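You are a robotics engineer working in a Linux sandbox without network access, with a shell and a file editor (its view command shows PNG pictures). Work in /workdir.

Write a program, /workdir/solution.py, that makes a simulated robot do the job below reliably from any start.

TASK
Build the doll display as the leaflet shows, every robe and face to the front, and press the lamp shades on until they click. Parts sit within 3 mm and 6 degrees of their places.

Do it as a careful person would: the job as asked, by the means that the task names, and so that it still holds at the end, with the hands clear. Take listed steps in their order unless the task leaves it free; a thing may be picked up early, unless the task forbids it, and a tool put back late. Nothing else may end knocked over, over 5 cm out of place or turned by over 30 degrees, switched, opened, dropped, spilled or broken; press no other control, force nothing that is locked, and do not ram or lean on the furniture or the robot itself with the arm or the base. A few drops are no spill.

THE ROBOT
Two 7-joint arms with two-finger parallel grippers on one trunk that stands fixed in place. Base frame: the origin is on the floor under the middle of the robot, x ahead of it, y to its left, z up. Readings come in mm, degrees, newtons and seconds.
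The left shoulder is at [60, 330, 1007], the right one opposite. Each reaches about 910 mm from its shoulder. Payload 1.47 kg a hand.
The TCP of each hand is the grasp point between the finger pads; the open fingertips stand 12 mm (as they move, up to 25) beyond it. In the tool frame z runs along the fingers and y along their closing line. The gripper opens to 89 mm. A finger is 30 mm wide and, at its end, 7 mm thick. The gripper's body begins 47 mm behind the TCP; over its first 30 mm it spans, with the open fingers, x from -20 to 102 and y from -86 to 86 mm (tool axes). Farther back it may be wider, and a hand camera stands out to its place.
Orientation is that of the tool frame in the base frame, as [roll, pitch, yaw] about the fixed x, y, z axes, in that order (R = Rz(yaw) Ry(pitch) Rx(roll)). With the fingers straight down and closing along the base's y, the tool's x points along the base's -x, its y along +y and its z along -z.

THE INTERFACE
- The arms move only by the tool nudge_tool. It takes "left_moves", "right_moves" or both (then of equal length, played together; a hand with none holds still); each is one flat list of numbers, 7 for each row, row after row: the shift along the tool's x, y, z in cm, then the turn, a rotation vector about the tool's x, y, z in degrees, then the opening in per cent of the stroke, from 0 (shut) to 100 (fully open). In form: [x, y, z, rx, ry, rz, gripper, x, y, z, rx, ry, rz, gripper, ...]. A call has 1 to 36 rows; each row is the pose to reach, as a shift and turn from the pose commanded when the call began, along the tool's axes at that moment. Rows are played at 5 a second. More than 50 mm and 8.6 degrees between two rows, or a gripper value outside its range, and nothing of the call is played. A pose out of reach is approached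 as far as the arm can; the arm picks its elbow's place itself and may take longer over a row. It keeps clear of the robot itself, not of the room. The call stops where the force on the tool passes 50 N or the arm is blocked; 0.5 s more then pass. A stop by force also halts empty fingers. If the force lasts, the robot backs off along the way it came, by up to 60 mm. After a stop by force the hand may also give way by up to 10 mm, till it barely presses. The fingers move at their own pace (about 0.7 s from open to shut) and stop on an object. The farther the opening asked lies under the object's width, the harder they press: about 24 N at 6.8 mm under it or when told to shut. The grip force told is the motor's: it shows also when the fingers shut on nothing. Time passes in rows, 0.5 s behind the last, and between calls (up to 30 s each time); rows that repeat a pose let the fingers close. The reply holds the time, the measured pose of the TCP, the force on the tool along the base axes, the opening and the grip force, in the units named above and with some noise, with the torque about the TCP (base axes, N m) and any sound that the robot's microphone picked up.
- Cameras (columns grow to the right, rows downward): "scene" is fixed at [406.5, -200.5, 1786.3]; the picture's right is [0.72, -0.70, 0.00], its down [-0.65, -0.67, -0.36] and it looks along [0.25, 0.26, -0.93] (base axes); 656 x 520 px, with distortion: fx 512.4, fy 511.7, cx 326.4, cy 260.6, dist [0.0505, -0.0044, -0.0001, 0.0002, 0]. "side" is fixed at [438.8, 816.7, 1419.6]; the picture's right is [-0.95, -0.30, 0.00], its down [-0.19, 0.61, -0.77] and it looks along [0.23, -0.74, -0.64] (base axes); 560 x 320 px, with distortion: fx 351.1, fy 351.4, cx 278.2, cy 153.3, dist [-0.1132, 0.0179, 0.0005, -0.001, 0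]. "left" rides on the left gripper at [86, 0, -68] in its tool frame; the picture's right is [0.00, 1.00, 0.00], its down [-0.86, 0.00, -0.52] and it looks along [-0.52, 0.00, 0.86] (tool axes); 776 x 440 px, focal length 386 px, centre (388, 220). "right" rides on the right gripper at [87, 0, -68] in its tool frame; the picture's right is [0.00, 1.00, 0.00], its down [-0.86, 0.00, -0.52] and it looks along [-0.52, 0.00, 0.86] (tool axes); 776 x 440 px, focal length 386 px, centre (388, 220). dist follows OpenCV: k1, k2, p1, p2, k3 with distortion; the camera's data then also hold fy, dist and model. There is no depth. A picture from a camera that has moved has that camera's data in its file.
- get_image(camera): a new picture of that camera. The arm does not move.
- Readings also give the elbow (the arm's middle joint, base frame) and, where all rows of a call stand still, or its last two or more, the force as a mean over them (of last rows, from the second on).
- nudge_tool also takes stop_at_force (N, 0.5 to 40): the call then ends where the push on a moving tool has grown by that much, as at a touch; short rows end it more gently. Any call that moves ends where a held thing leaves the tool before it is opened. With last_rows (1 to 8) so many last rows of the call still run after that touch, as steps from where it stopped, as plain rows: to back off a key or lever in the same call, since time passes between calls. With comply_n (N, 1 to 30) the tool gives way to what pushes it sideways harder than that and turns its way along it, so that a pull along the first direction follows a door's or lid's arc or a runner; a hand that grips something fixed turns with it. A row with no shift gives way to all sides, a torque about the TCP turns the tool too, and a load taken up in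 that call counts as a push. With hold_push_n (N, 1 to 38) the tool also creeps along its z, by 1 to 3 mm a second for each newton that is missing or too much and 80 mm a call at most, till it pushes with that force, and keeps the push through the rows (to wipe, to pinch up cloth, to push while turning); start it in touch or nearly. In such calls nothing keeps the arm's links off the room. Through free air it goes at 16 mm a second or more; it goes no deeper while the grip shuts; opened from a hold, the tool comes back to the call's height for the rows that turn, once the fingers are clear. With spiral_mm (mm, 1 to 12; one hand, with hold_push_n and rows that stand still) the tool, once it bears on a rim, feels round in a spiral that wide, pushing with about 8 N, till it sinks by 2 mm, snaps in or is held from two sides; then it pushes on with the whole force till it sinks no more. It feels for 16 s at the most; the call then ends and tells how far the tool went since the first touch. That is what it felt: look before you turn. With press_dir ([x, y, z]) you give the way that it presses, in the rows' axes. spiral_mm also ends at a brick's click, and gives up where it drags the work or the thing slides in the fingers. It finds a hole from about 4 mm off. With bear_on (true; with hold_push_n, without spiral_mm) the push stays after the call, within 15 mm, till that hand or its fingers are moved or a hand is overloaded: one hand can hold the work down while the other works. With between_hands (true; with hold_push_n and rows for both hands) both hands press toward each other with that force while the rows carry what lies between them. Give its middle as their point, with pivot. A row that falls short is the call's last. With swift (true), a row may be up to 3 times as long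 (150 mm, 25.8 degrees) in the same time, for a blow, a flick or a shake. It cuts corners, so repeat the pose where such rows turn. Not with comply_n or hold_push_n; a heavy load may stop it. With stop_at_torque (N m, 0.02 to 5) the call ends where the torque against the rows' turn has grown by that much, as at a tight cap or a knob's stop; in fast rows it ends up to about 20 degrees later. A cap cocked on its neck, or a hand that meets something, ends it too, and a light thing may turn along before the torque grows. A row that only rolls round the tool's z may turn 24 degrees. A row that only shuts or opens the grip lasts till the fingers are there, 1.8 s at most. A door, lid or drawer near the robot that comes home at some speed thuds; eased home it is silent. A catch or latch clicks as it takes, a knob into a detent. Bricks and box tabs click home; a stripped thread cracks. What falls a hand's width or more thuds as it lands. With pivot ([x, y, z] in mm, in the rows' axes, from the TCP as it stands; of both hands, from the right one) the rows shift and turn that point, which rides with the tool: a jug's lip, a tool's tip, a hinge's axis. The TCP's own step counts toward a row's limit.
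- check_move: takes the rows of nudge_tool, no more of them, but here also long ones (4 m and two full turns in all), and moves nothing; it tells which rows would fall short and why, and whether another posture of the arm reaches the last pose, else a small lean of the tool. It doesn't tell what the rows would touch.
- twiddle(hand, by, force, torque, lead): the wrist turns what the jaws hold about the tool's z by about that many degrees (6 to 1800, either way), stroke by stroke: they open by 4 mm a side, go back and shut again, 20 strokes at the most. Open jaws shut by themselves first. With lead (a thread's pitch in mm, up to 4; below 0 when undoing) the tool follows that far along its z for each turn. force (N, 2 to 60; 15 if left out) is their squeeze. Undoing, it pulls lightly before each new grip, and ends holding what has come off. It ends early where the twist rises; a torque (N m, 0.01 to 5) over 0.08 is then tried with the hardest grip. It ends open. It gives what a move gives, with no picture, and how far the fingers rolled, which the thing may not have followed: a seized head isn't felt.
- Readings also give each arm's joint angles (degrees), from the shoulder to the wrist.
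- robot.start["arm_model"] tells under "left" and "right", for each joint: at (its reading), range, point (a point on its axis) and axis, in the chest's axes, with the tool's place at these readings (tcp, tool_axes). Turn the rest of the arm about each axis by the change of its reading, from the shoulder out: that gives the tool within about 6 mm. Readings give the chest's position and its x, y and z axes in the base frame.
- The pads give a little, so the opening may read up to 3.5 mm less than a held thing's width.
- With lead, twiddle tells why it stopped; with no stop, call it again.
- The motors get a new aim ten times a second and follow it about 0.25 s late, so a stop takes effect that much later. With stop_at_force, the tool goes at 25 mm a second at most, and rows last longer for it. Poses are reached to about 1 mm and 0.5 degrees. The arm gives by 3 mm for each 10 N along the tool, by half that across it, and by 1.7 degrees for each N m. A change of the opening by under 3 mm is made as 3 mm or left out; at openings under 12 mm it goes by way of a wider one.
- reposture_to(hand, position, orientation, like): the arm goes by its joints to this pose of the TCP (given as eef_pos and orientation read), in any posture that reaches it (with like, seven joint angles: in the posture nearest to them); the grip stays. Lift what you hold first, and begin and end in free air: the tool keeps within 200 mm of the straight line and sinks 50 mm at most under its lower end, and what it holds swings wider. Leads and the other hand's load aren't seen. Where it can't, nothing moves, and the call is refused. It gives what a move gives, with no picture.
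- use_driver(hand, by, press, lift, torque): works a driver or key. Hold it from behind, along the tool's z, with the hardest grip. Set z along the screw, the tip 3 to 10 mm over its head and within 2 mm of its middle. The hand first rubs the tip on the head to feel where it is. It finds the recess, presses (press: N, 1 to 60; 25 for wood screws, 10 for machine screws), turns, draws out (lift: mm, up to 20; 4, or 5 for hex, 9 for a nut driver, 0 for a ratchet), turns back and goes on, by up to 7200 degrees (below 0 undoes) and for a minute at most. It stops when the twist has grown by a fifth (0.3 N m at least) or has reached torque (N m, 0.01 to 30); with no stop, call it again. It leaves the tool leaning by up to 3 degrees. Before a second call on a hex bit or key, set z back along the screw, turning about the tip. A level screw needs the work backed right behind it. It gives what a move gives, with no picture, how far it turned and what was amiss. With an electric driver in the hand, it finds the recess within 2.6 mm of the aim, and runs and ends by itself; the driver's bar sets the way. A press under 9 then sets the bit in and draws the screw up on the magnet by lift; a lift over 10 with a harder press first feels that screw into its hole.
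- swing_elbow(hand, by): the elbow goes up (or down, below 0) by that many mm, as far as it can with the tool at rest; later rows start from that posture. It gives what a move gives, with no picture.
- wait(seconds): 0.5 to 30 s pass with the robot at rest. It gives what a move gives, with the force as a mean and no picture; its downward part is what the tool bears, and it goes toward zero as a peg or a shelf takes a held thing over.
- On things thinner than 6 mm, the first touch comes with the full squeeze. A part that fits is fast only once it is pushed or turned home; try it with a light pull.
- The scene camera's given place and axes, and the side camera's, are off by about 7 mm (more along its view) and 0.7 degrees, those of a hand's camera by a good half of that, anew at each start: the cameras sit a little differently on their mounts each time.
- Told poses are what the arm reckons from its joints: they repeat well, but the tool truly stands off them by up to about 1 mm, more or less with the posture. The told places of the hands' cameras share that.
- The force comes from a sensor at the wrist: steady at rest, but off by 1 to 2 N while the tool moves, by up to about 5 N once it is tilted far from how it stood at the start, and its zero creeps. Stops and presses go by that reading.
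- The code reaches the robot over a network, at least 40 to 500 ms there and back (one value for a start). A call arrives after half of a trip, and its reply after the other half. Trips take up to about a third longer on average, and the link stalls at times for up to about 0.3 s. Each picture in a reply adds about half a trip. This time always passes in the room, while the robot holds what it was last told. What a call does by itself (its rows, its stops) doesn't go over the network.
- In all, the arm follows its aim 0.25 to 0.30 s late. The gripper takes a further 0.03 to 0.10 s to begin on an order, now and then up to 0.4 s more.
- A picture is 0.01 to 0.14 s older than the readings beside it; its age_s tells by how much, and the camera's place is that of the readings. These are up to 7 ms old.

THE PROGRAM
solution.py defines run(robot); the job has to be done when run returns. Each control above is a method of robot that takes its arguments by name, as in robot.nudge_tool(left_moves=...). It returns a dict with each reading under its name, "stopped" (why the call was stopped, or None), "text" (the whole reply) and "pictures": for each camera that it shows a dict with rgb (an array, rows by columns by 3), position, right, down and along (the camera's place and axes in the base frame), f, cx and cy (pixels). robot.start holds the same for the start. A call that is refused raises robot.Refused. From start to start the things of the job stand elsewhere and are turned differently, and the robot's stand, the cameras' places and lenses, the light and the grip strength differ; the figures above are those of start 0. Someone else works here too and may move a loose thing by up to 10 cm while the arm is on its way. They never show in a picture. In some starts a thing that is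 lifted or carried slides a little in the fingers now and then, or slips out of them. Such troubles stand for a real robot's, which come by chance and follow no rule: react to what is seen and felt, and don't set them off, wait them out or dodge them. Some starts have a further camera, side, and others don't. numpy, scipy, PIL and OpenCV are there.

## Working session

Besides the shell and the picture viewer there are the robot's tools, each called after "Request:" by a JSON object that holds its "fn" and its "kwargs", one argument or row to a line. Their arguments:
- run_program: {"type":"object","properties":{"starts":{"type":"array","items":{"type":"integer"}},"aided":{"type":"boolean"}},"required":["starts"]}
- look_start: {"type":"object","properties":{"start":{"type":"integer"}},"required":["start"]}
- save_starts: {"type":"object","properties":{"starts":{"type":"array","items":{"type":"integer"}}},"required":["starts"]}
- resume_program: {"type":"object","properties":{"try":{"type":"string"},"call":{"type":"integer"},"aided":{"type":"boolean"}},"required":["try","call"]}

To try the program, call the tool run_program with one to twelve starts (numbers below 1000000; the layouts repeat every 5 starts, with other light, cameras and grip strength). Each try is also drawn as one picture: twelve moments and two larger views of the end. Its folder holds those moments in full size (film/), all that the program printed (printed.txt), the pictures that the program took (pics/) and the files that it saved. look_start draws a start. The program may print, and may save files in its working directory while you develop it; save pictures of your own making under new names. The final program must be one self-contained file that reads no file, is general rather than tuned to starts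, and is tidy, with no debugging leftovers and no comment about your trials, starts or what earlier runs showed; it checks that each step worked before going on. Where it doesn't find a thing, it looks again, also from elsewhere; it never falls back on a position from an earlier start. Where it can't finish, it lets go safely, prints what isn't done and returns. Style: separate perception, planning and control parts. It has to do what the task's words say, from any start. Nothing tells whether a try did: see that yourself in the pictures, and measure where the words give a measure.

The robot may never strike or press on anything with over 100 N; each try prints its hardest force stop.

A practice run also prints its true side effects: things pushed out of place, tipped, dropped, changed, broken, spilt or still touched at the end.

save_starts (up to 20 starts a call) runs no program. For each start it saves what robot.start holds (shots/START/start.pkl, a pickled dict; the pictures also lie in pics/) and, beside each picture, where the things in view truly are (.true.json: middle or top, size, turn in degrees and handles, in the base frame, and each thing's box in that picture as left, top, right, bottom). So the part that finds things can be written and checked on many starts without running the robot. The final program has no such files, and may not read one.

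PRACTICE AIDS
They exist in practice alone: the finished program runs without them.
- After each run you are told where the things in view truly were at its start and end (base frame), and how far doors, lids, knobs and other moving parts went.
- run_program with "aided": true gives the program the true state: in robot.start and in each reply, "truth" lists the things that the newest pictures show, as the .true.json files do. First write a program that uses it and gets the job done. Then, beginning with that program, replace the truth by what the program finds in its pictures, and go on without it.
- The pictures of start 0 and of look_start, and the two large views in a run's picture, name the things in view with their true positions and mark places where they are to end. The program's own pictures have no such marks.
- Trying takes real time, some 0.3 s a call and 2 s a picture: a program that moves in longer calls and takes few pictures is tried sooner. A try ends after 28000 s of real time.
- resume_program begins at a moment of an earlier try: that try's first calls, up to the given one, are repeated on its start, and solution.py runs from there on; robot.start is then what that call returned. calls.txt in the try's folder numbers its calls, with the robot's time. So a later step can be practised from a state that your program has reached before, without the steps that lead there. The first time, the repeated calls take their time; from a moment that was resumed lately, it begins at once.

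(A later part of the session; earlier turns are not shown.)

```bash
cd /workdir && cat src/6_control.py
```

```text
# ------------------------------------------------------------------------------------------------ control

class Trouble(Exception):
    """Something isn't as planned; the step begins anew after a fresh look."""


def told_camera(picture):
    return Pose(picture['position'], Rotation.from_matrix(np.c_[picture['right'], picture['down'], picture['along']]).as_matrix())


class Arm:
    """One arm with its gripper and its camera."""

    def __init__(self, robot, hand):
        self.robot, self.hand, self.side = robot, hand, 1 if hand == 'left' else -1
        self.chain, self.opening = Chain(robot.start, hand), OPEN
        self.note(robot.start)
        self.mount = self.pose.inverse() @ told_camera(robot.start['pictures'][hand])
        self.parking = Pose((450, 400 * self.side, 1080), leaning(0, 20))

    def note(self, reply, aim=None):
        """Takes in the readings. The joints move in steps, so the commanded pose is reckoned mainly from the last aim."""
        self.pose = Pose(reply[f'{self.hand}_eef_pos'], rotation('xyz', *reply[f'{self.hand}_orientation']))
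        self.width, self.force = reply[f'{self.hand}_width'], np.array(reply[f'{self.hand}_contact_force'])
        self.joints = np.radians(reply[f'{self.hand}_joint angles'])
        reached = aim and not reply['stopped'] and np.linalg.norm(aim.p - self.pose.p) < 2.5 and np.linalg.norm(aim.turn_to(self.pose)) < 1
        self.commanded = aim.toward(self.pose, 0.3) if reached else self.pose
        return reply

    def rows(self, poses):
        steps = [self.commanded.inverse() @ pose for pose in poses]
        rows = [[*step.p / 10, *Pose().turn_to(step), 100 * self.opening / OPEN] for step in steps]
        return {f'{self.hand}_moves': np.ravel(rows).tolist()}

    def can_follow(self, poses):
        poses = poses[::-1][::1 + len(poses) // 30][::-1]
        return 'every row is in reach' in self.robot.check_move(**self.rows(poses))['text']

    def move(self, *goals, pace=30, rest=1, **options):
        """Goes straight from goal to goal, by pace mm a row at most; returns the last reply."""
        poses = [self.commanded]
        for goal in goals:
            last = poses[-1]
            count = int(max(np.linalg.norm(goal.p - last.p) / pace, np.linalg.norm(last.turn_to(goal)) / 6)) + 1
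            poses += [last.toward(goal, (k + 1) / count) for k in range(count)]
        poses = poses[1:] + poses[-1:] * rest
        for first in range(0, len(poses), 36):
            some = poses[first:first + 36]
            reply = self.note(self.robot.nudge_tool(**self.rows(some), **options), some[-1])
            if reply['stopped']:
                break
        return reply

    def set_fingers(self, opening):
        self.opening = opening
        self.move(rest=3)

    def swing_to(self, goal, q):
        """Goes to a pose by the joints, into a posture like q; tells whether it could."""
        try:
            orientation = Rotation.from_matrix(goal.R).as_euler('xyz', degrees=True)
            self.note(self.robot.reposture_to(hand=self.hand, position=goal.p.tolist(), orientation=orientation.tolist(),
                                              like=np.degrees(q).tolist()), goal)
        except self.robot.Refused:
            return False
        return True

    def aimed(self, target, distance, heading, tilt):
        """The tool pose from which the camera looks at a point."""
        camera = Pose(R=leaning(heading, tilt)) @ self.mount
        return Pose(target - distance * camera.R[:, 2] - camera.p, leaning(heading, tilt))

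    def look(self):
        return View(self.robot.get_image(camera=self.hand)['pictures'][self.hand], self.pose, self.mount, self.width)


class Builder:
    """Carries out the leaflet's steps and checks each of them."""
    # Where a hand's camera looks to see its half of the table: x, y, distance, heading and tilt for the left hand.
    STATIONS = [(590, 400, 400, 0, 31), (760, 380, 400, 10, 45), (620, 280, 390, -10, 52), (560, 150, 400, -15, 31),
                (720, 40, 360, -65, 35), (740, 100, 380, 5, 55)]
    PROBES = np.r_[np.zeros((2, 3)), ring(1.2, 0, count=4)[:-1], ring(2.2, 0, count=6)[:-1]]

    def __init__(self, robot):
        self.arms, self.scene = [Arm(robot, hand) for hand in ('left', 'right')], Scene()
        self.planner = Planner(self.scene, self.arms)

    # -- moving about

    def glide(self, arm, goal):
        """Takes the tool over the things to a pose, or to as near above it as is clear; tells whether it found a way."""
        if np.linalg.norm(goal.p - arm.pose.p) < 3 and np.linalg.norm(arm.pose.turn_to(goal)) < 2:
            return True
        route = next(filter(arm.can_follow, self.planner.routes(arm, goal)), None)
        if route and arm.move(*route)['stopped']:
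            raise Trouble('the hand was stopped on its way')
        return bool(route)

    def swing(self, arm, goal, posture):
        """Rises clear of everything and goes by the joints to above a pose, ready to come down in a posture."""
        chain, aloft = arm.chain, self.planner.aloft
        if arm.pose.p[2] < CRUISE - 10 and not any(self.glide(arm, aloft(arm, arm.pose, spare)) for spare in (15, 80, 160)):
            return
        goal = aloft(arm, goal)
        posture = next((q for q in (chain.follow(posture, goal), chain.solve(goal)) if q is not None), chain.SEED)
        for share in (0.5, 0.3, 0.3):
            if arm.swing_to(goal, posture):
                break
            between = arm.joints + share * (posture - arm.joints)
            arm.swing_to(aloft(arm, chain.forward(between)[0]), between)

    def park(self, arm):
        if np.linalg.norm(arm.pose.p - arm.parking.p) > 20 or np.linalg.norm(arm.pose.turn_to(arm.parking)) > 10:
            self.swing(arm, arm.parking, None)
            if np.linalg.norm(arm.pose.p - arm.parking.p) > 20:
                self.glide(arm, arm.parking)

    def travel(self, arm, goal, posture=None):
        """Like glide, from anywhere, with the other arm out of the way. It arrives in an agile posture, or one like the given."""
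        self.park(self.arms[1 - self.arms.index(arm)])
        chain = arm.chain
        arrival, wanted = chain.follow(arm.joints, goal), chain.follow(posture, goal)
        if wanted is None:
            wanted = chain.solve(goal)
        suits = arrival is not None and (wanted is None or np.abs(arrival - wanted).max() < 0.25
                                         or (posture is None and chain.agility(arrival) > 0.5 * chain.agility(wanted)))
        if not (suits and self.glide(arm, goal)):
            self.swing(arm, goal, wanted)
            if not self.glide(arm, goal):
                raise Trouble('the hand found no way')

    # -- looking round

    def tour(self, arm):
        """Pictures from all of a hand's stations."""
        arm.opening, views = OPEN, []
        for x, y, distance, heading, tilt in self.STATIONS:
            station = arm.aimed(np.array([x, y * arm.side, TABLE]), distance, heading * arm.side, tilt)
            self.travel(arm, station, arm.chain.solve(station))
            arm.move()
            views.append(arm.look())
        return views

    def calibrate(self, arm):
        """Finds out how the camera sits on the hand; returns the pictures taken for it."""
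        views = self.tour(arm)
        hand_view, dais = fingers_view(views), self.scene.dais
        arm.mount = hand_view.camera
        if self.scene.find(dais, [view.remounted(arm.mount) for view in views]):
            near = self.scene.best_views(dais.shape, dais.pose, [view.remounted(arm.mount) for view in views], 6)
            arm.mount = MountFit(hand_view, dais.shape, dais.pose, near).mount
        return [view.remounted(arm.mount) for view in views]

    def survey(self, views):
        """Brings the scene up to date with pictures of the whole table."""
        for thing in self.scene.things.values():
            if not thing.held:
                self.scene.find(thing, views)

    # -- handling

    def sight(self, thing, views, **slack):
        if not self.scene.track(thing, views, **slack):
            self.scene.respin(thing, views)
            if not self.scene.track(thing, views, **slack):
                raise Trouble(f"the {thing.name} isn't where it was")

    def check_hold(self, arm, thing):
        if abs(arm.width - thing.kind.width) > 4:
            thing.put(thing.pose, None)
            raise Trouble("it isn't in the fingers")

    def plan(self, thing):
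        transfer = self.planner.transfer(thing)
        if transfer is None:
            raise Trouble('no grip suits it')
        return transfer

    def enclose(self, thing):
        """Looks at a thing from right above it and brings a hand's open fingers round it; returns the arm."""
        kind, transfer = thing.kind, self.plan(thing)
        for _ in range(3):
            arm, before = transfer.arm, thing.pose
            top = before(thing.shape.points)[:, 2].max()
            goal = before @ transfer.grip
            arm.opening = gape(kind)
            self.travel(arm, Pose((*goal.p[:2], top + 35), goal.R), transfer.posture)
            views = [arm.look()]
            self.scene.respin(thing, views)
            self.sight(thing, views)
            if np.linalg.norm(thing.pose.p - before.p) < 4 and (kind.symmetry == SPINS or np.linalg.norm(before.turn_to(thing.pose)) < 8):
                break
            transfer = self.plan(thing)
        else:
            raise Trouble("it can't be made out")
        goal = thing.pose @ transfer.grip
        arm.move(goal.shifted((top + 28 - goal.p[2]) * UP))
        arm.move(goal, pace=5, stop_at_force=3)
        if arm.pose.p[2] > goal.p[2] + 2.5:
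            raise Trouble('the fingers met something')
        self.sight(thing, [arm.look()], reach=1.5, rise=0.3)
        arm.move(thing.pose @ transfer.grip, rest=3)
        return arm

    def grip(self, arm, thing):
        arm.set_fingers(0)
        self.check_hold(arm, thing)

    def pick(self, thing):
        """Grips a thing, rights it so that it doesn't bind in its seat, and lifts it. The weight tells if the seat comes along."""
        arm = self.enclose(thing)
        base, pose, unloaded = thing.base, thing.pose, arm.force[2]
        self.grip(arm, thing)
        righted = arm.commanded.turned((pose.tilt < 10) * np.degrees(np.cross(pose.R[:, 2], UP)), pose(thing.kind.entry / 2 * UP))
        thing.put(pose, arm)
        reply = arm.move(righted, righted.shifted((thing.kind.entry + 8) * UP), pace=4, rest=3, stop_at_force=15)
        if base and (reply['stopped'] or unloaded - arm.force[2] > thing.kind.weight + 0.7):
            arm.move(righted, pace=2, stop_at_force=5)
            arm.set_fingers(gape(thing.kind))
            thing.put(pose, base)
            raise Trouble("it didn't come free")
        self.check_hold(arm, thing)

    def sight_held(self, arm, thing):
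        view = arm.look()
        self.check_hold(arm, thing)
        if not self.scene.track_held(thing, view):
            self.scene.respin(thing, [view])
            if not self.scene.track_held(thing, view):
                raise Trouble("it can't be made out in the fingers")
        view.riders += self.scene.load(thing, thing.pose)
        return view

    def aim(self, arm, thing):
        """Brings a held thing over its place, and looks at both on the way in; returns the transfer."""
        transfer, views = self.plan(thing), []
        for aside in (40, 0):
            goal = (transfer.target @ thing.local.inverse()).shifted((thing.kind.entry - transfer.sink + 6) * UP)
            self.travel(arm, goal.shifted(-aside * unit(goal.R[:, 0] * (1, 1, 0))))
            if not aside:
                arm.move(goal, pace=5, stop_at_force=3)
            views.append(self.sight_held(arm, thing))
            if transfer.base:
                self.sight(transfer.base, views)
            transfer = self.plan(thing)
        return transfer

    def place(self, thing):
        """Carries a held thing to its place and sets it down. Where it meets a rim, it tries again a little aside."""
        arm = thing.base
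        self.sight_held(arm, thing)
        for offset in self.PROBES:
            transfer = self.aim(arm, thing)
            if self.insert(arm, thing, (transfer.target @ thing.local.inverse()).shifted(offset), transfer.sink):
                break
        else:
            raise Trouble("it didn't go in")
        thing.put(thing.pose, transfer.base)
        self.release(arm, thing, rise=1 + transfer.sink)

    def insert(self, arm, thing, goal, sink):
        """Lowers the tool till the held thing bears or may sink; tells whether it has entered its seat, and rises again if not."""
        entry = thing.kind.entry - sink
        arm.move(Pose((*goal.p[:2], arm.commanded.p[2]), goal.R), goal.shifted((entry + 4) * UP), pace=3)
        arm.move(goal.shifted(-12 * UP) if sink < 1 else goal, pace=1.2, stop_at_force=6)
        if arm.pose.p[2] < goal.p[2] + entry - 4:
            return True
        arm.move(arm.pose.shifted(8 * UP), pace=4)
        return False

    def click(self, arm, shade):
        """Pushes a gripped shade down, harder and harder till it snaps. Under load the tool yields forward, so it aims a little back."""
        start = arm.commanded
        way = start.R.T @ (-UP - 0.12 * unit(start.R[:, 0] * (1, 1, 0)))
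        for force in (16, 20, 24, 28):
            shade.clicked = 'snap' in arm.move(rest=10, hold_push_n=force, press_dir=unit(way).tolist())['text']
            if shade.clicked:
                break
        arm.move(start.shifted(-1.5 * shade.clicked * UP), pace=3)

    def release(self, arm, thing, rise=1):
        if thing.kind is SHADE and thing.entered:
            self.click(arm, thing)
        arm.set_fingers(gape(thing.kind))
        self.withdraw(arm, thing, rise)

    def withdraw(self, arm, thing, rise=1):
        """Rises and looks how a thing stands."""
        top = thing.pose(thing.shape.points)[:, 2].max()
        arm.move(Pose((*arm.commanded.p[:2], top + 35), arm.commanded.R), pace=10)
        self.sight(thing, [arm.look()], rise=rise, lean=3)

    def point_at(self, thing):
        """Brings a hand over a thing, looks at it and shuts the fingers; returns the arm and its pose at the thing's top."""
        arm, posture, tool = self.planner.touch(thing.pose(thing.shape.height * UP))
        arm.opening = gape(thing.kind)
        self.travel(arm, tool.shifted(25 * UP), posture)
        before = thing.pose(thing.shape.height * UP)
        self.sight(thing, [arm.look()], lean=3)
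        arm.set_fingers(0)
        return arm, tool.shifted(thing.pose(thing.shape.height * UP) - before)

    def press(self, thing):
        """Pushes a part that sticks in its seat lightly down."""
        arm, touch = self.point_at(thing)
        arm.move(touch.shifted(5 * UP), pace=10)
        arm.move(touch.shifted(-(thing.kind.entry + 6) * UP), pace=1.2, stop_at_force=6)
        arm.move(touch.shifted(20 * UP), pace=5)
        arm.set_fingers(gape(thing.kind))
        self.withdraw(arm, thing, rise=6)

    def straighten(self, leaf):
        """Pushes the top of a leaning leaf back over its foot."""
        arm, touch = self.point_at(leaf)
        overhang = leaf.shape.height * leaf.pose.R[:, 2] * (1, 1, 0)
        outward = unit((overhang @ leaf.pose.R[:, 0]) * leaf.pose.R[:, 0] * (1, 1, 0))
        upright = touch.shifted(10 * outward - overhang - 6 * UP)
        beside = touch.shifted(15 * outward - 6 * UP)
        arm.move(beside.shifted(25 * UP), pace=10)
        arm.move(beside, upright, pace=2, stop_at_force=3)
        arm.move(arm.pose.shifted(30 * UP), pace=5)
        leaf.put(Pose.upright(leaf.pose.p, leaf.pose.yaw), leaf.base)
        arm.set_fingers(gape(leaf.kind))
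        self.withdraw(arm, leaf, rise=1 + 6 * (not leaf.seated))

    # -- the job

    @staticmethod
    def in_place(thing):
        fast = thing.clicked or thing.kind is not SHADE
        return thing.entered and thing.seated and fast and abs(thing.turn) < 3 and thing.pose.tilt < 1.3

    def recover(self):
        """Takes the hands clear and looks at everything anew."""
        for arm in self.arms:
            held = self.scene.held_by(arm)
            if held and abs(arm.width - held.kind.width) > 4:
                held.put(held.pose, None)
            if not self.scene.held_by(arm) and arm.opening == 0:
                arm.set_fingers(min(OPEN, arm.width + 10))
        self.survey([view for arm in self.arms if not self.scene.held_by(arm) for view in self.tour(arm)])

    def fit_part(self, thing):
        """Works on one part till it is in its place; tells whether it is."""
        for _ in range(7):
            if self.in_place(thing):
                return True
            try:
                if not thing.known:
                    raise Trouble("it wasn't seen")
                if thing.entered and thing.kind is SHADE:
                    arm = self.enclose(thing)
                    self.grip(arm, thing)
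                    self.release(arm, thing)
                elif thing.entered and thing.kind is LEAF and thing.pose.tilt > 1.3:
                    self.straighten(thing)
                elif thing.entered and not thing.seated:
                    self.press(thing)
                else:
                    if not thing.held:
                        self.pick(thing)
                    self.place(thing)
            except Trouble as trouble:
                print(f'{thing.name}: {trouble}')
                self.recover()
        return self.in_place(thing)

    def begin(self):
        self.survey([view for arm in self.arms for view in self.calibrate(arm)])

    def build(self):
        self.begin()
        for thing in self.scene.parts:
            if not self.fit_part(thing):
                print(f'Not done: {thing.name}')
                if thing.held:
                    break
        for arm in self.arms:
            self.park(arm)


def run(robot):
    Builder(robot).build()
```

```bash
cd /workdir && cat src/5_plan.py && cat src/0_head.py
```

```text
# ------------------------------------------------------------------------------------------------ planning

OPEN = 88.8
CRUISE = TABLE + 250  # a hand at this height is clear of all things


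class Chain:
    """Kinematics of one arm, from the model that the robot tells."""
    REACH = 644
    EASE = np.array([0.15, 0.15, 0.7, 0.0, 1.0, 0.1, 0.25])
    SEED = np.radians([0, 20, 0, 110, 0, 30, 0])

    def __init__(self, start, hand):
        model = start['arm_model'][hand]
        chest, axes = np.array(start['chest position']), np.array(start['chest axes']).T
        self.at = np.radians(model['at'])
        self.points = np.array(model['point']) @ axes.T + chest
        self.axes = unit(np.array(model['axis']) @ axes.T)
        self.tool = Pose(axes @ np.array(model['tcp']) + chest,
                         Rotation.from_matrix(axes @ np.array(model['tool_axes']).T).as_matrix())
        self.low, self.high = np.radians(model['range']).T
        self.low[3] = np.radians(28)
        self.cross = [np.cross(np.eye(3), axis) for axis in self.axes]

    def forward(self, q):
        """The tool's pose, and each joint's point and axis, at joint angles q (radians)."""
        R, t, points, axes = np.eye(3), np.zeros(3), [], []
        for point, axis, cross, angle in zip(self.points, self.axes, self.cross, q - self.at):
            points.append(R @ point + t)
            axes.append(R @ axis)
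            turn = np.eye(3) + np.sin(angle) * cross + (1 - np.cos(angle)) * cross @ cross
            R, t = R @ turn, R @ (point - turn @ point) + t
        return Pose(t, R) @ self.tool, np.array(points), np.array(axes)

    def linearise(self, q, goal):
        """By how much the tool misses a goal (a degree counts as 5 mm), and how the joints move it."""
        tool, points, axes = self.forward(q)
        return np.r_[goal.p - tool.p, 5 * tool.turn_to(goal)], np.r_[np.cross(axes, tool.p - points).T, np.degrees(5) * axes.T]

    def agility(self, q):
        """How readily the tool moves in its most sluggish direction, in mm for a radian."""
        return np.linalg.svd(self.linearise(q, self.tool)[1], compute_uv=False)[-1]

    def strain(self, q):
        """Residuals that grow with an awkward posture, and their slopes."""
        margin = np.radians([25, 20, 25, 14, 25, 20, 25])
        over = np.maximum(q - self.high + margin, 0) + np.minimum(q - self.low - margin, 0)
        return np.r_[self.EASE * q, 6 * over], np.r_[np.diag(self.EASE), np.diag(6. * (over != 0))]

    def stretch(self, p, R):
        """The least distance from the shoulder to the wrist that tool poses allow."""
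        x, y, z = np.einsum('...ji,...j->i...', R, self.points[0] - p)
        return np.hypot(np.hypot(x, y) - 76, z + 247)

    def solve(self, goal):
        """The least awkward posture for a tool pose, or None."""
        if self.stretch(goal.p, goal.R) > self.REACH:
            return None
        q = self.SEED
        for _ in range(50):
            miss, slopes = self.linearise(q, goal)
            strain, bend = self.strain(q)
            damping = (0.3 + 2 * np.linalg.norm(miss)) * np.eye(7)
            step = np.linalg.solve(slopes.T @ slopes + bend.T @ bend + damping, slopes.T @ miss - bend.T @ strain)
            size = np.abs(step).max()
            q = np.clip(q + step * min(1, 0.25 / size), self.low, self.high)
            if size < 2e-3:
                break
        return q if np.linalg.norm(miss) < 1 else None

    def follow(self, q, goal):
        """The posture in which the arm arrives when rows lead its tool straight to a goal; None if it doesn't."""
        if q is None:
            return None
        start = self.forward(q)[0]
        steps = int(np.linalg.norm(self.linearise(q, goal)[0]) / 20) + 2
        for share in np.minimum(np.arange(1, steps + 3) / steps, 1):
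            miss, slopes = self.linearise(q, start.toward(goal, share))
            q = q + slopes.T @ np.linalg.solve(slopes @ slopes.T + 4 * np.eye(6), miss)
            if np.any(q < self.low) or np.any(q > self.high - 0.1):
                return None
        return q if np.linalg.norm(miss) < 1 else None


class Terrain:
    """How high the things stand, as maps that leave more and more room round them."""
    CELL, CORNER, SIZE = 1.5, np.array([330, -720]), np.array([440, 980])
    MARGINS = (0, 1, 2, 4, 8)  # cells

    def __init__(self, bodies):
        heights = np.full(self.SIZE, TABLE, np.float32)
        for shape, pose in bodies:
            for solid in shape.solids:
                patch = tuple(slice(along.min() - 1, along.max() + 2) for along in self.cells(pose(solid.points)))
                x, y = np.mgrid[patch] * self.CELL + self.CORNER[:, None, None]
                enter, leave = solid.crossing(pose.inverse()(np.dstack([x, y, 0 * x])), pose.R[2], 0.75)
                heights[patch] = np.maximum(heights[patch], np.where(enter < leave, leave - 0.75, 0))
        self.maps = [cv2.dilate(heights, cv2.getStructuringElement(cv2.MORPH_ELLIPSE, (2 * m + 1,) * 2)) for m in self.MARGINS]

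    def cells(self, points):
        cells = np.clip(np.rint((points[..., :2] - self.CORNER) / self.CELL).astype(np.int32), 1, self.SIZE - 2)
        return cells[..., 0], cells[..., 1]

    def room(self, clouds):
        """How many of the margins each cloud of points keeps. Its lowest points may come close to what is under them."""
        cells, z = self.cells(clouds), clouds[..., 2]
        allowance = 0.3 + 0.4 * (z - z.min(-1, keepdims=True))
        return sum(np.all(z - np.minimum(allowance, 0.3 + margin * self.CELL) > heights[cells], axis=-1)
                   for margin, heights in zip(self.MARGINS, self.maps))

    def lift(self, clouds):
        """How far each cloud of points has to rise to be well clear."""
        return np.max(self.maps[-1][self.cells(clouds)] + 12 - clouds[..., 2], axis=-1)


def gape(kind):
    """The opening at which the fingers come to a thing and leave it."""
    return min(OPEN, kind.girth + 9)


@lru_cache(None)
def grips_for(kind):
    """The tool's poses in a thing's frame, at spin zero."""
    return [Pose(height * UP, leaning(0, tilt)) @ Pose((corner * (inset - 15), 0, inset + 1 - fingertip(kind.width)))
            for height, corner, inset in kind.bites for tilt in range(-45, 70, 5)]


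@dataclass
class Transfer:
    """An arm, its posture and its tool's pose in the thing's frame as it grips; where the thing is let go, and how far it then sinks."""
    arm: object
    posture: np.ndarray
    grip: Pose
    base: object
    local: Pose
    sink: float

    @property
    def target(self):
        return self.local if self.base is None else self.base.pose @ self.local


class Planner:
    """Chooses grips, resting places and ways through the air."""
    ROOM_MERIT = np.array([-np.inf, 0, 3, 5, 6, 6.5])

    def __init__(self, scene, arms):
        self.scene, self.arms = scene, arms

    def rate(self, kind, pose, grips, terrain):
        """How well each arm could hold a thing at a pose, by arm, spin and grip."""
        spins = pose.R @ rotation('xyz', 0, 0, np.arange(SPINS) * 360 / SPINS)
        R = spins[:, None] @ np.array([grip.R for grip in grips])
        p = pose.p + np.array([grip.p for grip in grips]) @ spins.transpose(0, 2, 1)
        stretch = np.array([arm.chain.stretch(p, R) for arm in self.arms])
        tilt, heading = np.degrees(np.arcsin(R[..., 2, 0].clip(-1, 1))), np.arctan2(R[..., 0, 1], -R[..., 1, 1])
        merit = -np.abs(tilt - kind.tilt) / 8 - heading ** 2 / 2 - np.maximum(stretch - 590, 0) / 15
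        merit[(stretch > Chain.REACH - 4) | (np.abs(R[..., 2, 1]) > 0.3)] = -np.inf
        usable = np.isfinite(merit).any(0)
        cloud = np.r_[hand_cloud(gape(kind)), hand_cloud(kind.width, False)]
        if usable.any():
            clouds = cloud @ R[usable].transpose(0, 2, 1).astype(np.float32) + p[usable, None].astype(np.float32)
            merit[:, usable] += self.ROOM_MERIT[terrain.room(clouds)]
        return merit

    @staticmethod
    def clear(chain, q, terrain):
        """Whether the wrist and the forearm keep off the things."""
        _, points, axes = chain.forward(q)
        back = axes[4] * np.sign(axes[4] @ (points[3] - points[5]))
        centres = points[5] + np.arange(0, 250, 30)[:, None] * back
        return terrain.room((centres[:, None] + 55 * FACINGS).reshape(-1, 3)) > 1

    def posture(self, chain, start, end, terrain):
        """The posture at one tool pose from which the arm gets on best to another, with a cost; (inf, None) without any."""
        first, last = chain.solve(start), chain.solve(end)
        if first is None or last is None or not (self.clear(chain, first, terrain) and self.clear(chain, last, terrain)):
            return np.inf, None
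        options = [(6, first)]
        for pair in (first, chain.follow(first, end)), (chain.follow(last, start), last):
            if all(q is not None and self.clear(chain, q, terrain) for q in pair):
                options.append((max(0, 65 - min(map(chain.agility, pair))) / 8, pair[0]))
        return min(options, key=lambda option: option[0])

    def destinations(self, thing, terrain):
        """Groups of places for a thing, as (base, pose, cost of each turn about its axis): its home, then places to regrip it.

        Between two leaves there is no room for the fingers. So a leaf may go half way in, leaning forward, and sink the rest.
        """
        turns, kind, home = np.abs(wrap(np.arange(SPINS), SPINS)), thing.kind, thing.home
        right = np.arange(SPINS) % (SPINS // kind.symmetry) == 0
        yield [(thing.support, home, np.where(right, 0, np.inf))]
        if kind is LEAF:
            yield [(thing.support, home @ Pose((0.3, 0, 7), rotation('xyz', 0, -lean, 0)), np.where(right, lean, np.inf)) for lean in (3, 4, 5)]
        places = [] if kind.keyed else [(thing.support, home, 0.5 * turns)]
        if thing.holder:
            taken = [other.pose.p for other in self.scene.parts if other.known and other is not thing]
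            for hole in (thing.holder.pose @ hole for hole in thing.holder.kind.holes):
                if all(np.linalg.norm(p - hole.p) > 15 for p in taken):
                    costs = np.where(right, 0, np.inf) if kind.keyed else 0.5 * turns
                    places.append((thing.holder, Pose.upright(hole.p, hole.yaw if kind.keyed else home.yaw), costs))
        else:
            spots = [Pose.upright((x, y, TABLE), home.yaw) for x in range(560, 760, 30) for y in range(-420, 520, 30)]
            footprint = np.r_[thing.shape.spots[0], thing.shape.spots[0] + 25 * thing.shape.spots[1]] * (1, 1, 0) + 12.5 * UP
            spots = [spot for spot in spots if terrain.lift(spot(footprint)) < 0]
            spots.sort(key=lambda spot: np.hypot(2 * (spot.p[0] - 580), spot.p[1] - (home.p[1] + thing.pose.p[1]) / 2))
            places += [(None, spot, 0.5 * turns) for spot in spots[:9:3]]
        yield places

    def transfer(self, thing):
        """The best way to bring a thing home or, where that can't be done in one go, nearer to it; None if there is none."""
        kind, terrain = thing.kind, Terrain(self.scene.bodies(thing, bearing=False))
        grips = [thing.local.inverse()] if thing.held else grips_for(kind)
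        if thing.held:
            take = np.full((len(self.arms), SPINS, 1), -np.inf)
            take[self.arms.index(thing.base), 0] = 0
        else:
            take = self.rate(kind, thing.pose, grips, terrain)
            every, first, cost = kind.sides
            take[:, np.arange(SPINS) % every != first] -= cost
            take -= 2.5 * np.repeat(np.arange(len(kind.bites)), len(grips) // len(kind.bites))
        for places in filter(None, self.destinations(thing, terrain)):
            gives = [self.rate(kind, pose, grips, terrain) for _, pose, _ in places]
            merit = np.array([[take + np.roll(give, -turn, axis=1) - cost for turn, cost in enumerate(costs)]
                              for give, (_, _, costs) in zip(gives, places)])
            best, found = -np.inf, None
            for index in np.argsort(-merit, axis=None)[:40]:
                if merit.flat[index] <= best:
                    break
                place, turn, arm, spin, grip = np.unravel_index(index, merit.shape)
                (base, pose, _), arm = places[place], self.arms[arm]
                grip = Pose.upright((0, 0, 0), spin * 360 / SPINS) @ grips[grip]
                target = pose @ Pose.upright((0, 0, 0), turn * 360 / SPINS)
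                cost, posture = self.posture(arm.chain, (target if thing.held else thing.pose) @ grip, target @ grip, terrain)
                if merit.flat[index] - cost > best:
                    best = merit.flat[index] - cost
                    sink = target.p[2] - thing.home.p[2] if base is thing.support else 0
                    found = Transfer(arm, posture, grip, base, base.pose.inverse() @ target if base else target, sink)
            if found:
                return found
        return None

    def touch(self, point):
        """An arm, its posture and the tool's pose at which the lower corner of the shut fingers lies at a point."""
        terrain, tips, R = Terrain(self.scene.bodies()), hand_cloud(0, False), leaning(self.scene.dais.pose.yaw, 45)
        tool = Pose(point - R @ (tips[np.argmin(tips @ R[2])] * (1, 0, 1)), R)
        options = [(arm, *self.posture(arm.chain, tool.shifted(30 * UP), tool, terrain)) for arm in self.arms]
        arm, _, posture = min(options, key=lambda option: option[1] + np.linalg.norm(option[0].pose.p - point) / 100)
        return arm, posture, tool

    def routes(self, arm, goal):
        """Ways over the things to a tool pose, or to as near above it as is clear; low and short ways first."""
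        held = self.scene.held_by(arm)
        terrain, cloud = Terrain(self.scene.bodies()), hand_cloud(round(arm.width))
        if held:
            cloud = np.concatenate([cloud] + [pose(points) for shape, pose in self.scene.load(held, held.local)
                                              for points in (shape.points[::3], shape.spots[0])])
        start, routes = arm.pose, []
        detours = [(x, y) for x in (580, 650) for y in range(-250, 450, 130)] if held else []
        for via in [(start.p[:2] + goal.p[:2]) / 2] + detours:
            corners = np.array([start.p[:2], via, goal.p[:2]])
            along = np.r_[0, np.cumsum(np.linalg.norm(np.diff(corners, axis=0), axis=1) + 1e-3)]
            shares = np.linspace(0, 1, 2 + int(max(along[-1] / 22, np.linalg.norm(start.turn_to(goal)) / 5)))
            poses = [start.toward(goal, share) for share in shares]
            for pose, share in zip(poses, shares):
                pose.p[:2] = [np.interp(share * along[-1], along, coordinate) for coordinate in corners.T]
            z = maximum_filter1d([pose.p[2] + terrain.lift(pose(cloud)) for pose in poses], 3)
            z[0], z[-1] = max(z[0], start.p[2]), max(z[-1], goal.p[2])
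            z = np.maximum(np.minimum(np.maximum.accumulate(z), np.maximum.accumulate(z[::-1])[::-1]), np.linspace(z[0], z[-1], len(z)))
            routes.append((z.mean() + 0.15 * along[-1], [Pose((*pose.p[:2], height), pose.R) for pose, height in zip(poses, z)]))
        return [route for _, route in sorted(routes, key=lambda entry: entry[0])[:3]]

    def aloft(self, arm, pose, spare=15):
        """A tool pose over the given one that is clear of everything and leaves some of the reach to spare."""
        held = self.scene.held_by(arm)
        pose = Pose((*pose.p[:2], max(pose.p[2], CRUISE + (held.shape.height if held else 0))), pose.R)
        for _ in range(30):
            if arm.chain.stretch(pose.p, pose.R) > Chain.REACH - spare:
                pose = pose.shifted(10 * unit((arm.chain.points[0] - pose.p) * (1, 1, 0)))
        return pose
"""Builds the doll display of the leaflet with two arms and their hand cameras.

Lengths are in mm and angles in degrees. A thing's frame has its origin under its middle, x to its back,
y to the left as seen from the front, and z up.
"""
import itertools
from dataclasses import dataclass
from functools import cached_property, lru_cache

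import cv2
import numpy as np
from scipy.ndimage import gaussian_filter1d, maximum_filter1d
from scipy.spatial import ConvexHull
from scipy.spatial.transform import Rotation

# ------------------------------------------------------------------------------------------------ geometry

UP = np.array([0., 0., 1.])


def unit(v):
    v = np.asarray(v, float)
    return v / np.maximum(np.linalg.norm(v, axis=-1, keepdims=True), 1e-9)


def wrap(angle, period=360.):
    return (angle + period / 2) % period - period / 2


def rotation(axes, *angles):
    """Rotation matrices for angles (numbers or arrays) about the named axes, as scipy names them."""
    return Rotation.from_euler(axes, np.stack(np.broadcast_arrays(*angles), axis=-1), degrees=True).as_matrix()


class Pose:
    """A place and a rotation. a @ b chains two poses; a(points) maps points."""

    def __init__(self, p=(0, 0, 0), R=None):
        self.p = np.array(p, float)
        self.R = np.eye(3) if R is None else np.array(R, float)

    @staticmethod
    def upright(p, yaw=0.):
        return Pose(p, rotation('xyz', 0, 0, yaw))

    def __matmul__(self, other):
        return Pose(self(other.p), self.R @ other.R)

    def __call__(self, points):
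        return np.asarray(points, float) @ self.R.T + self.p

    def inverse(self):
        return Pose(-self.R.T @ self.p, self.R.T)

    def shifted(self, by):
        return Pose(self.p + by, self.R)

    def turned(self, rotvec, about):
        """This pose after a turn (a rotation vector in the outer axes) about a point."""
        turn = Rotation.from_rotvec(np.array(rotvec, float), degrees=True).as_matrix()
        return Pose(about + turn @ (self.p - about), turn @ self.R)

    def turn_to(self, other):
        return Rotation.from_matrix(other.R @ self.R.T).as_rotvec(degrees=True)

    def toward(self, other, share):
        return self.turned(share * self.turn_to(other), self.p).shifted(share * (other.p - self.p))

    @property
    def yaw(self):
        return np.degrees(np.arctan2(self.R[1, 0] - self.R[0, 1], self.R[0, 0] + self.R[1, 1]))

    @property
    def tilt(self):
        return np.degrees(np.arccos(np.clip(self.R[2, 2], -1, 1)))
```

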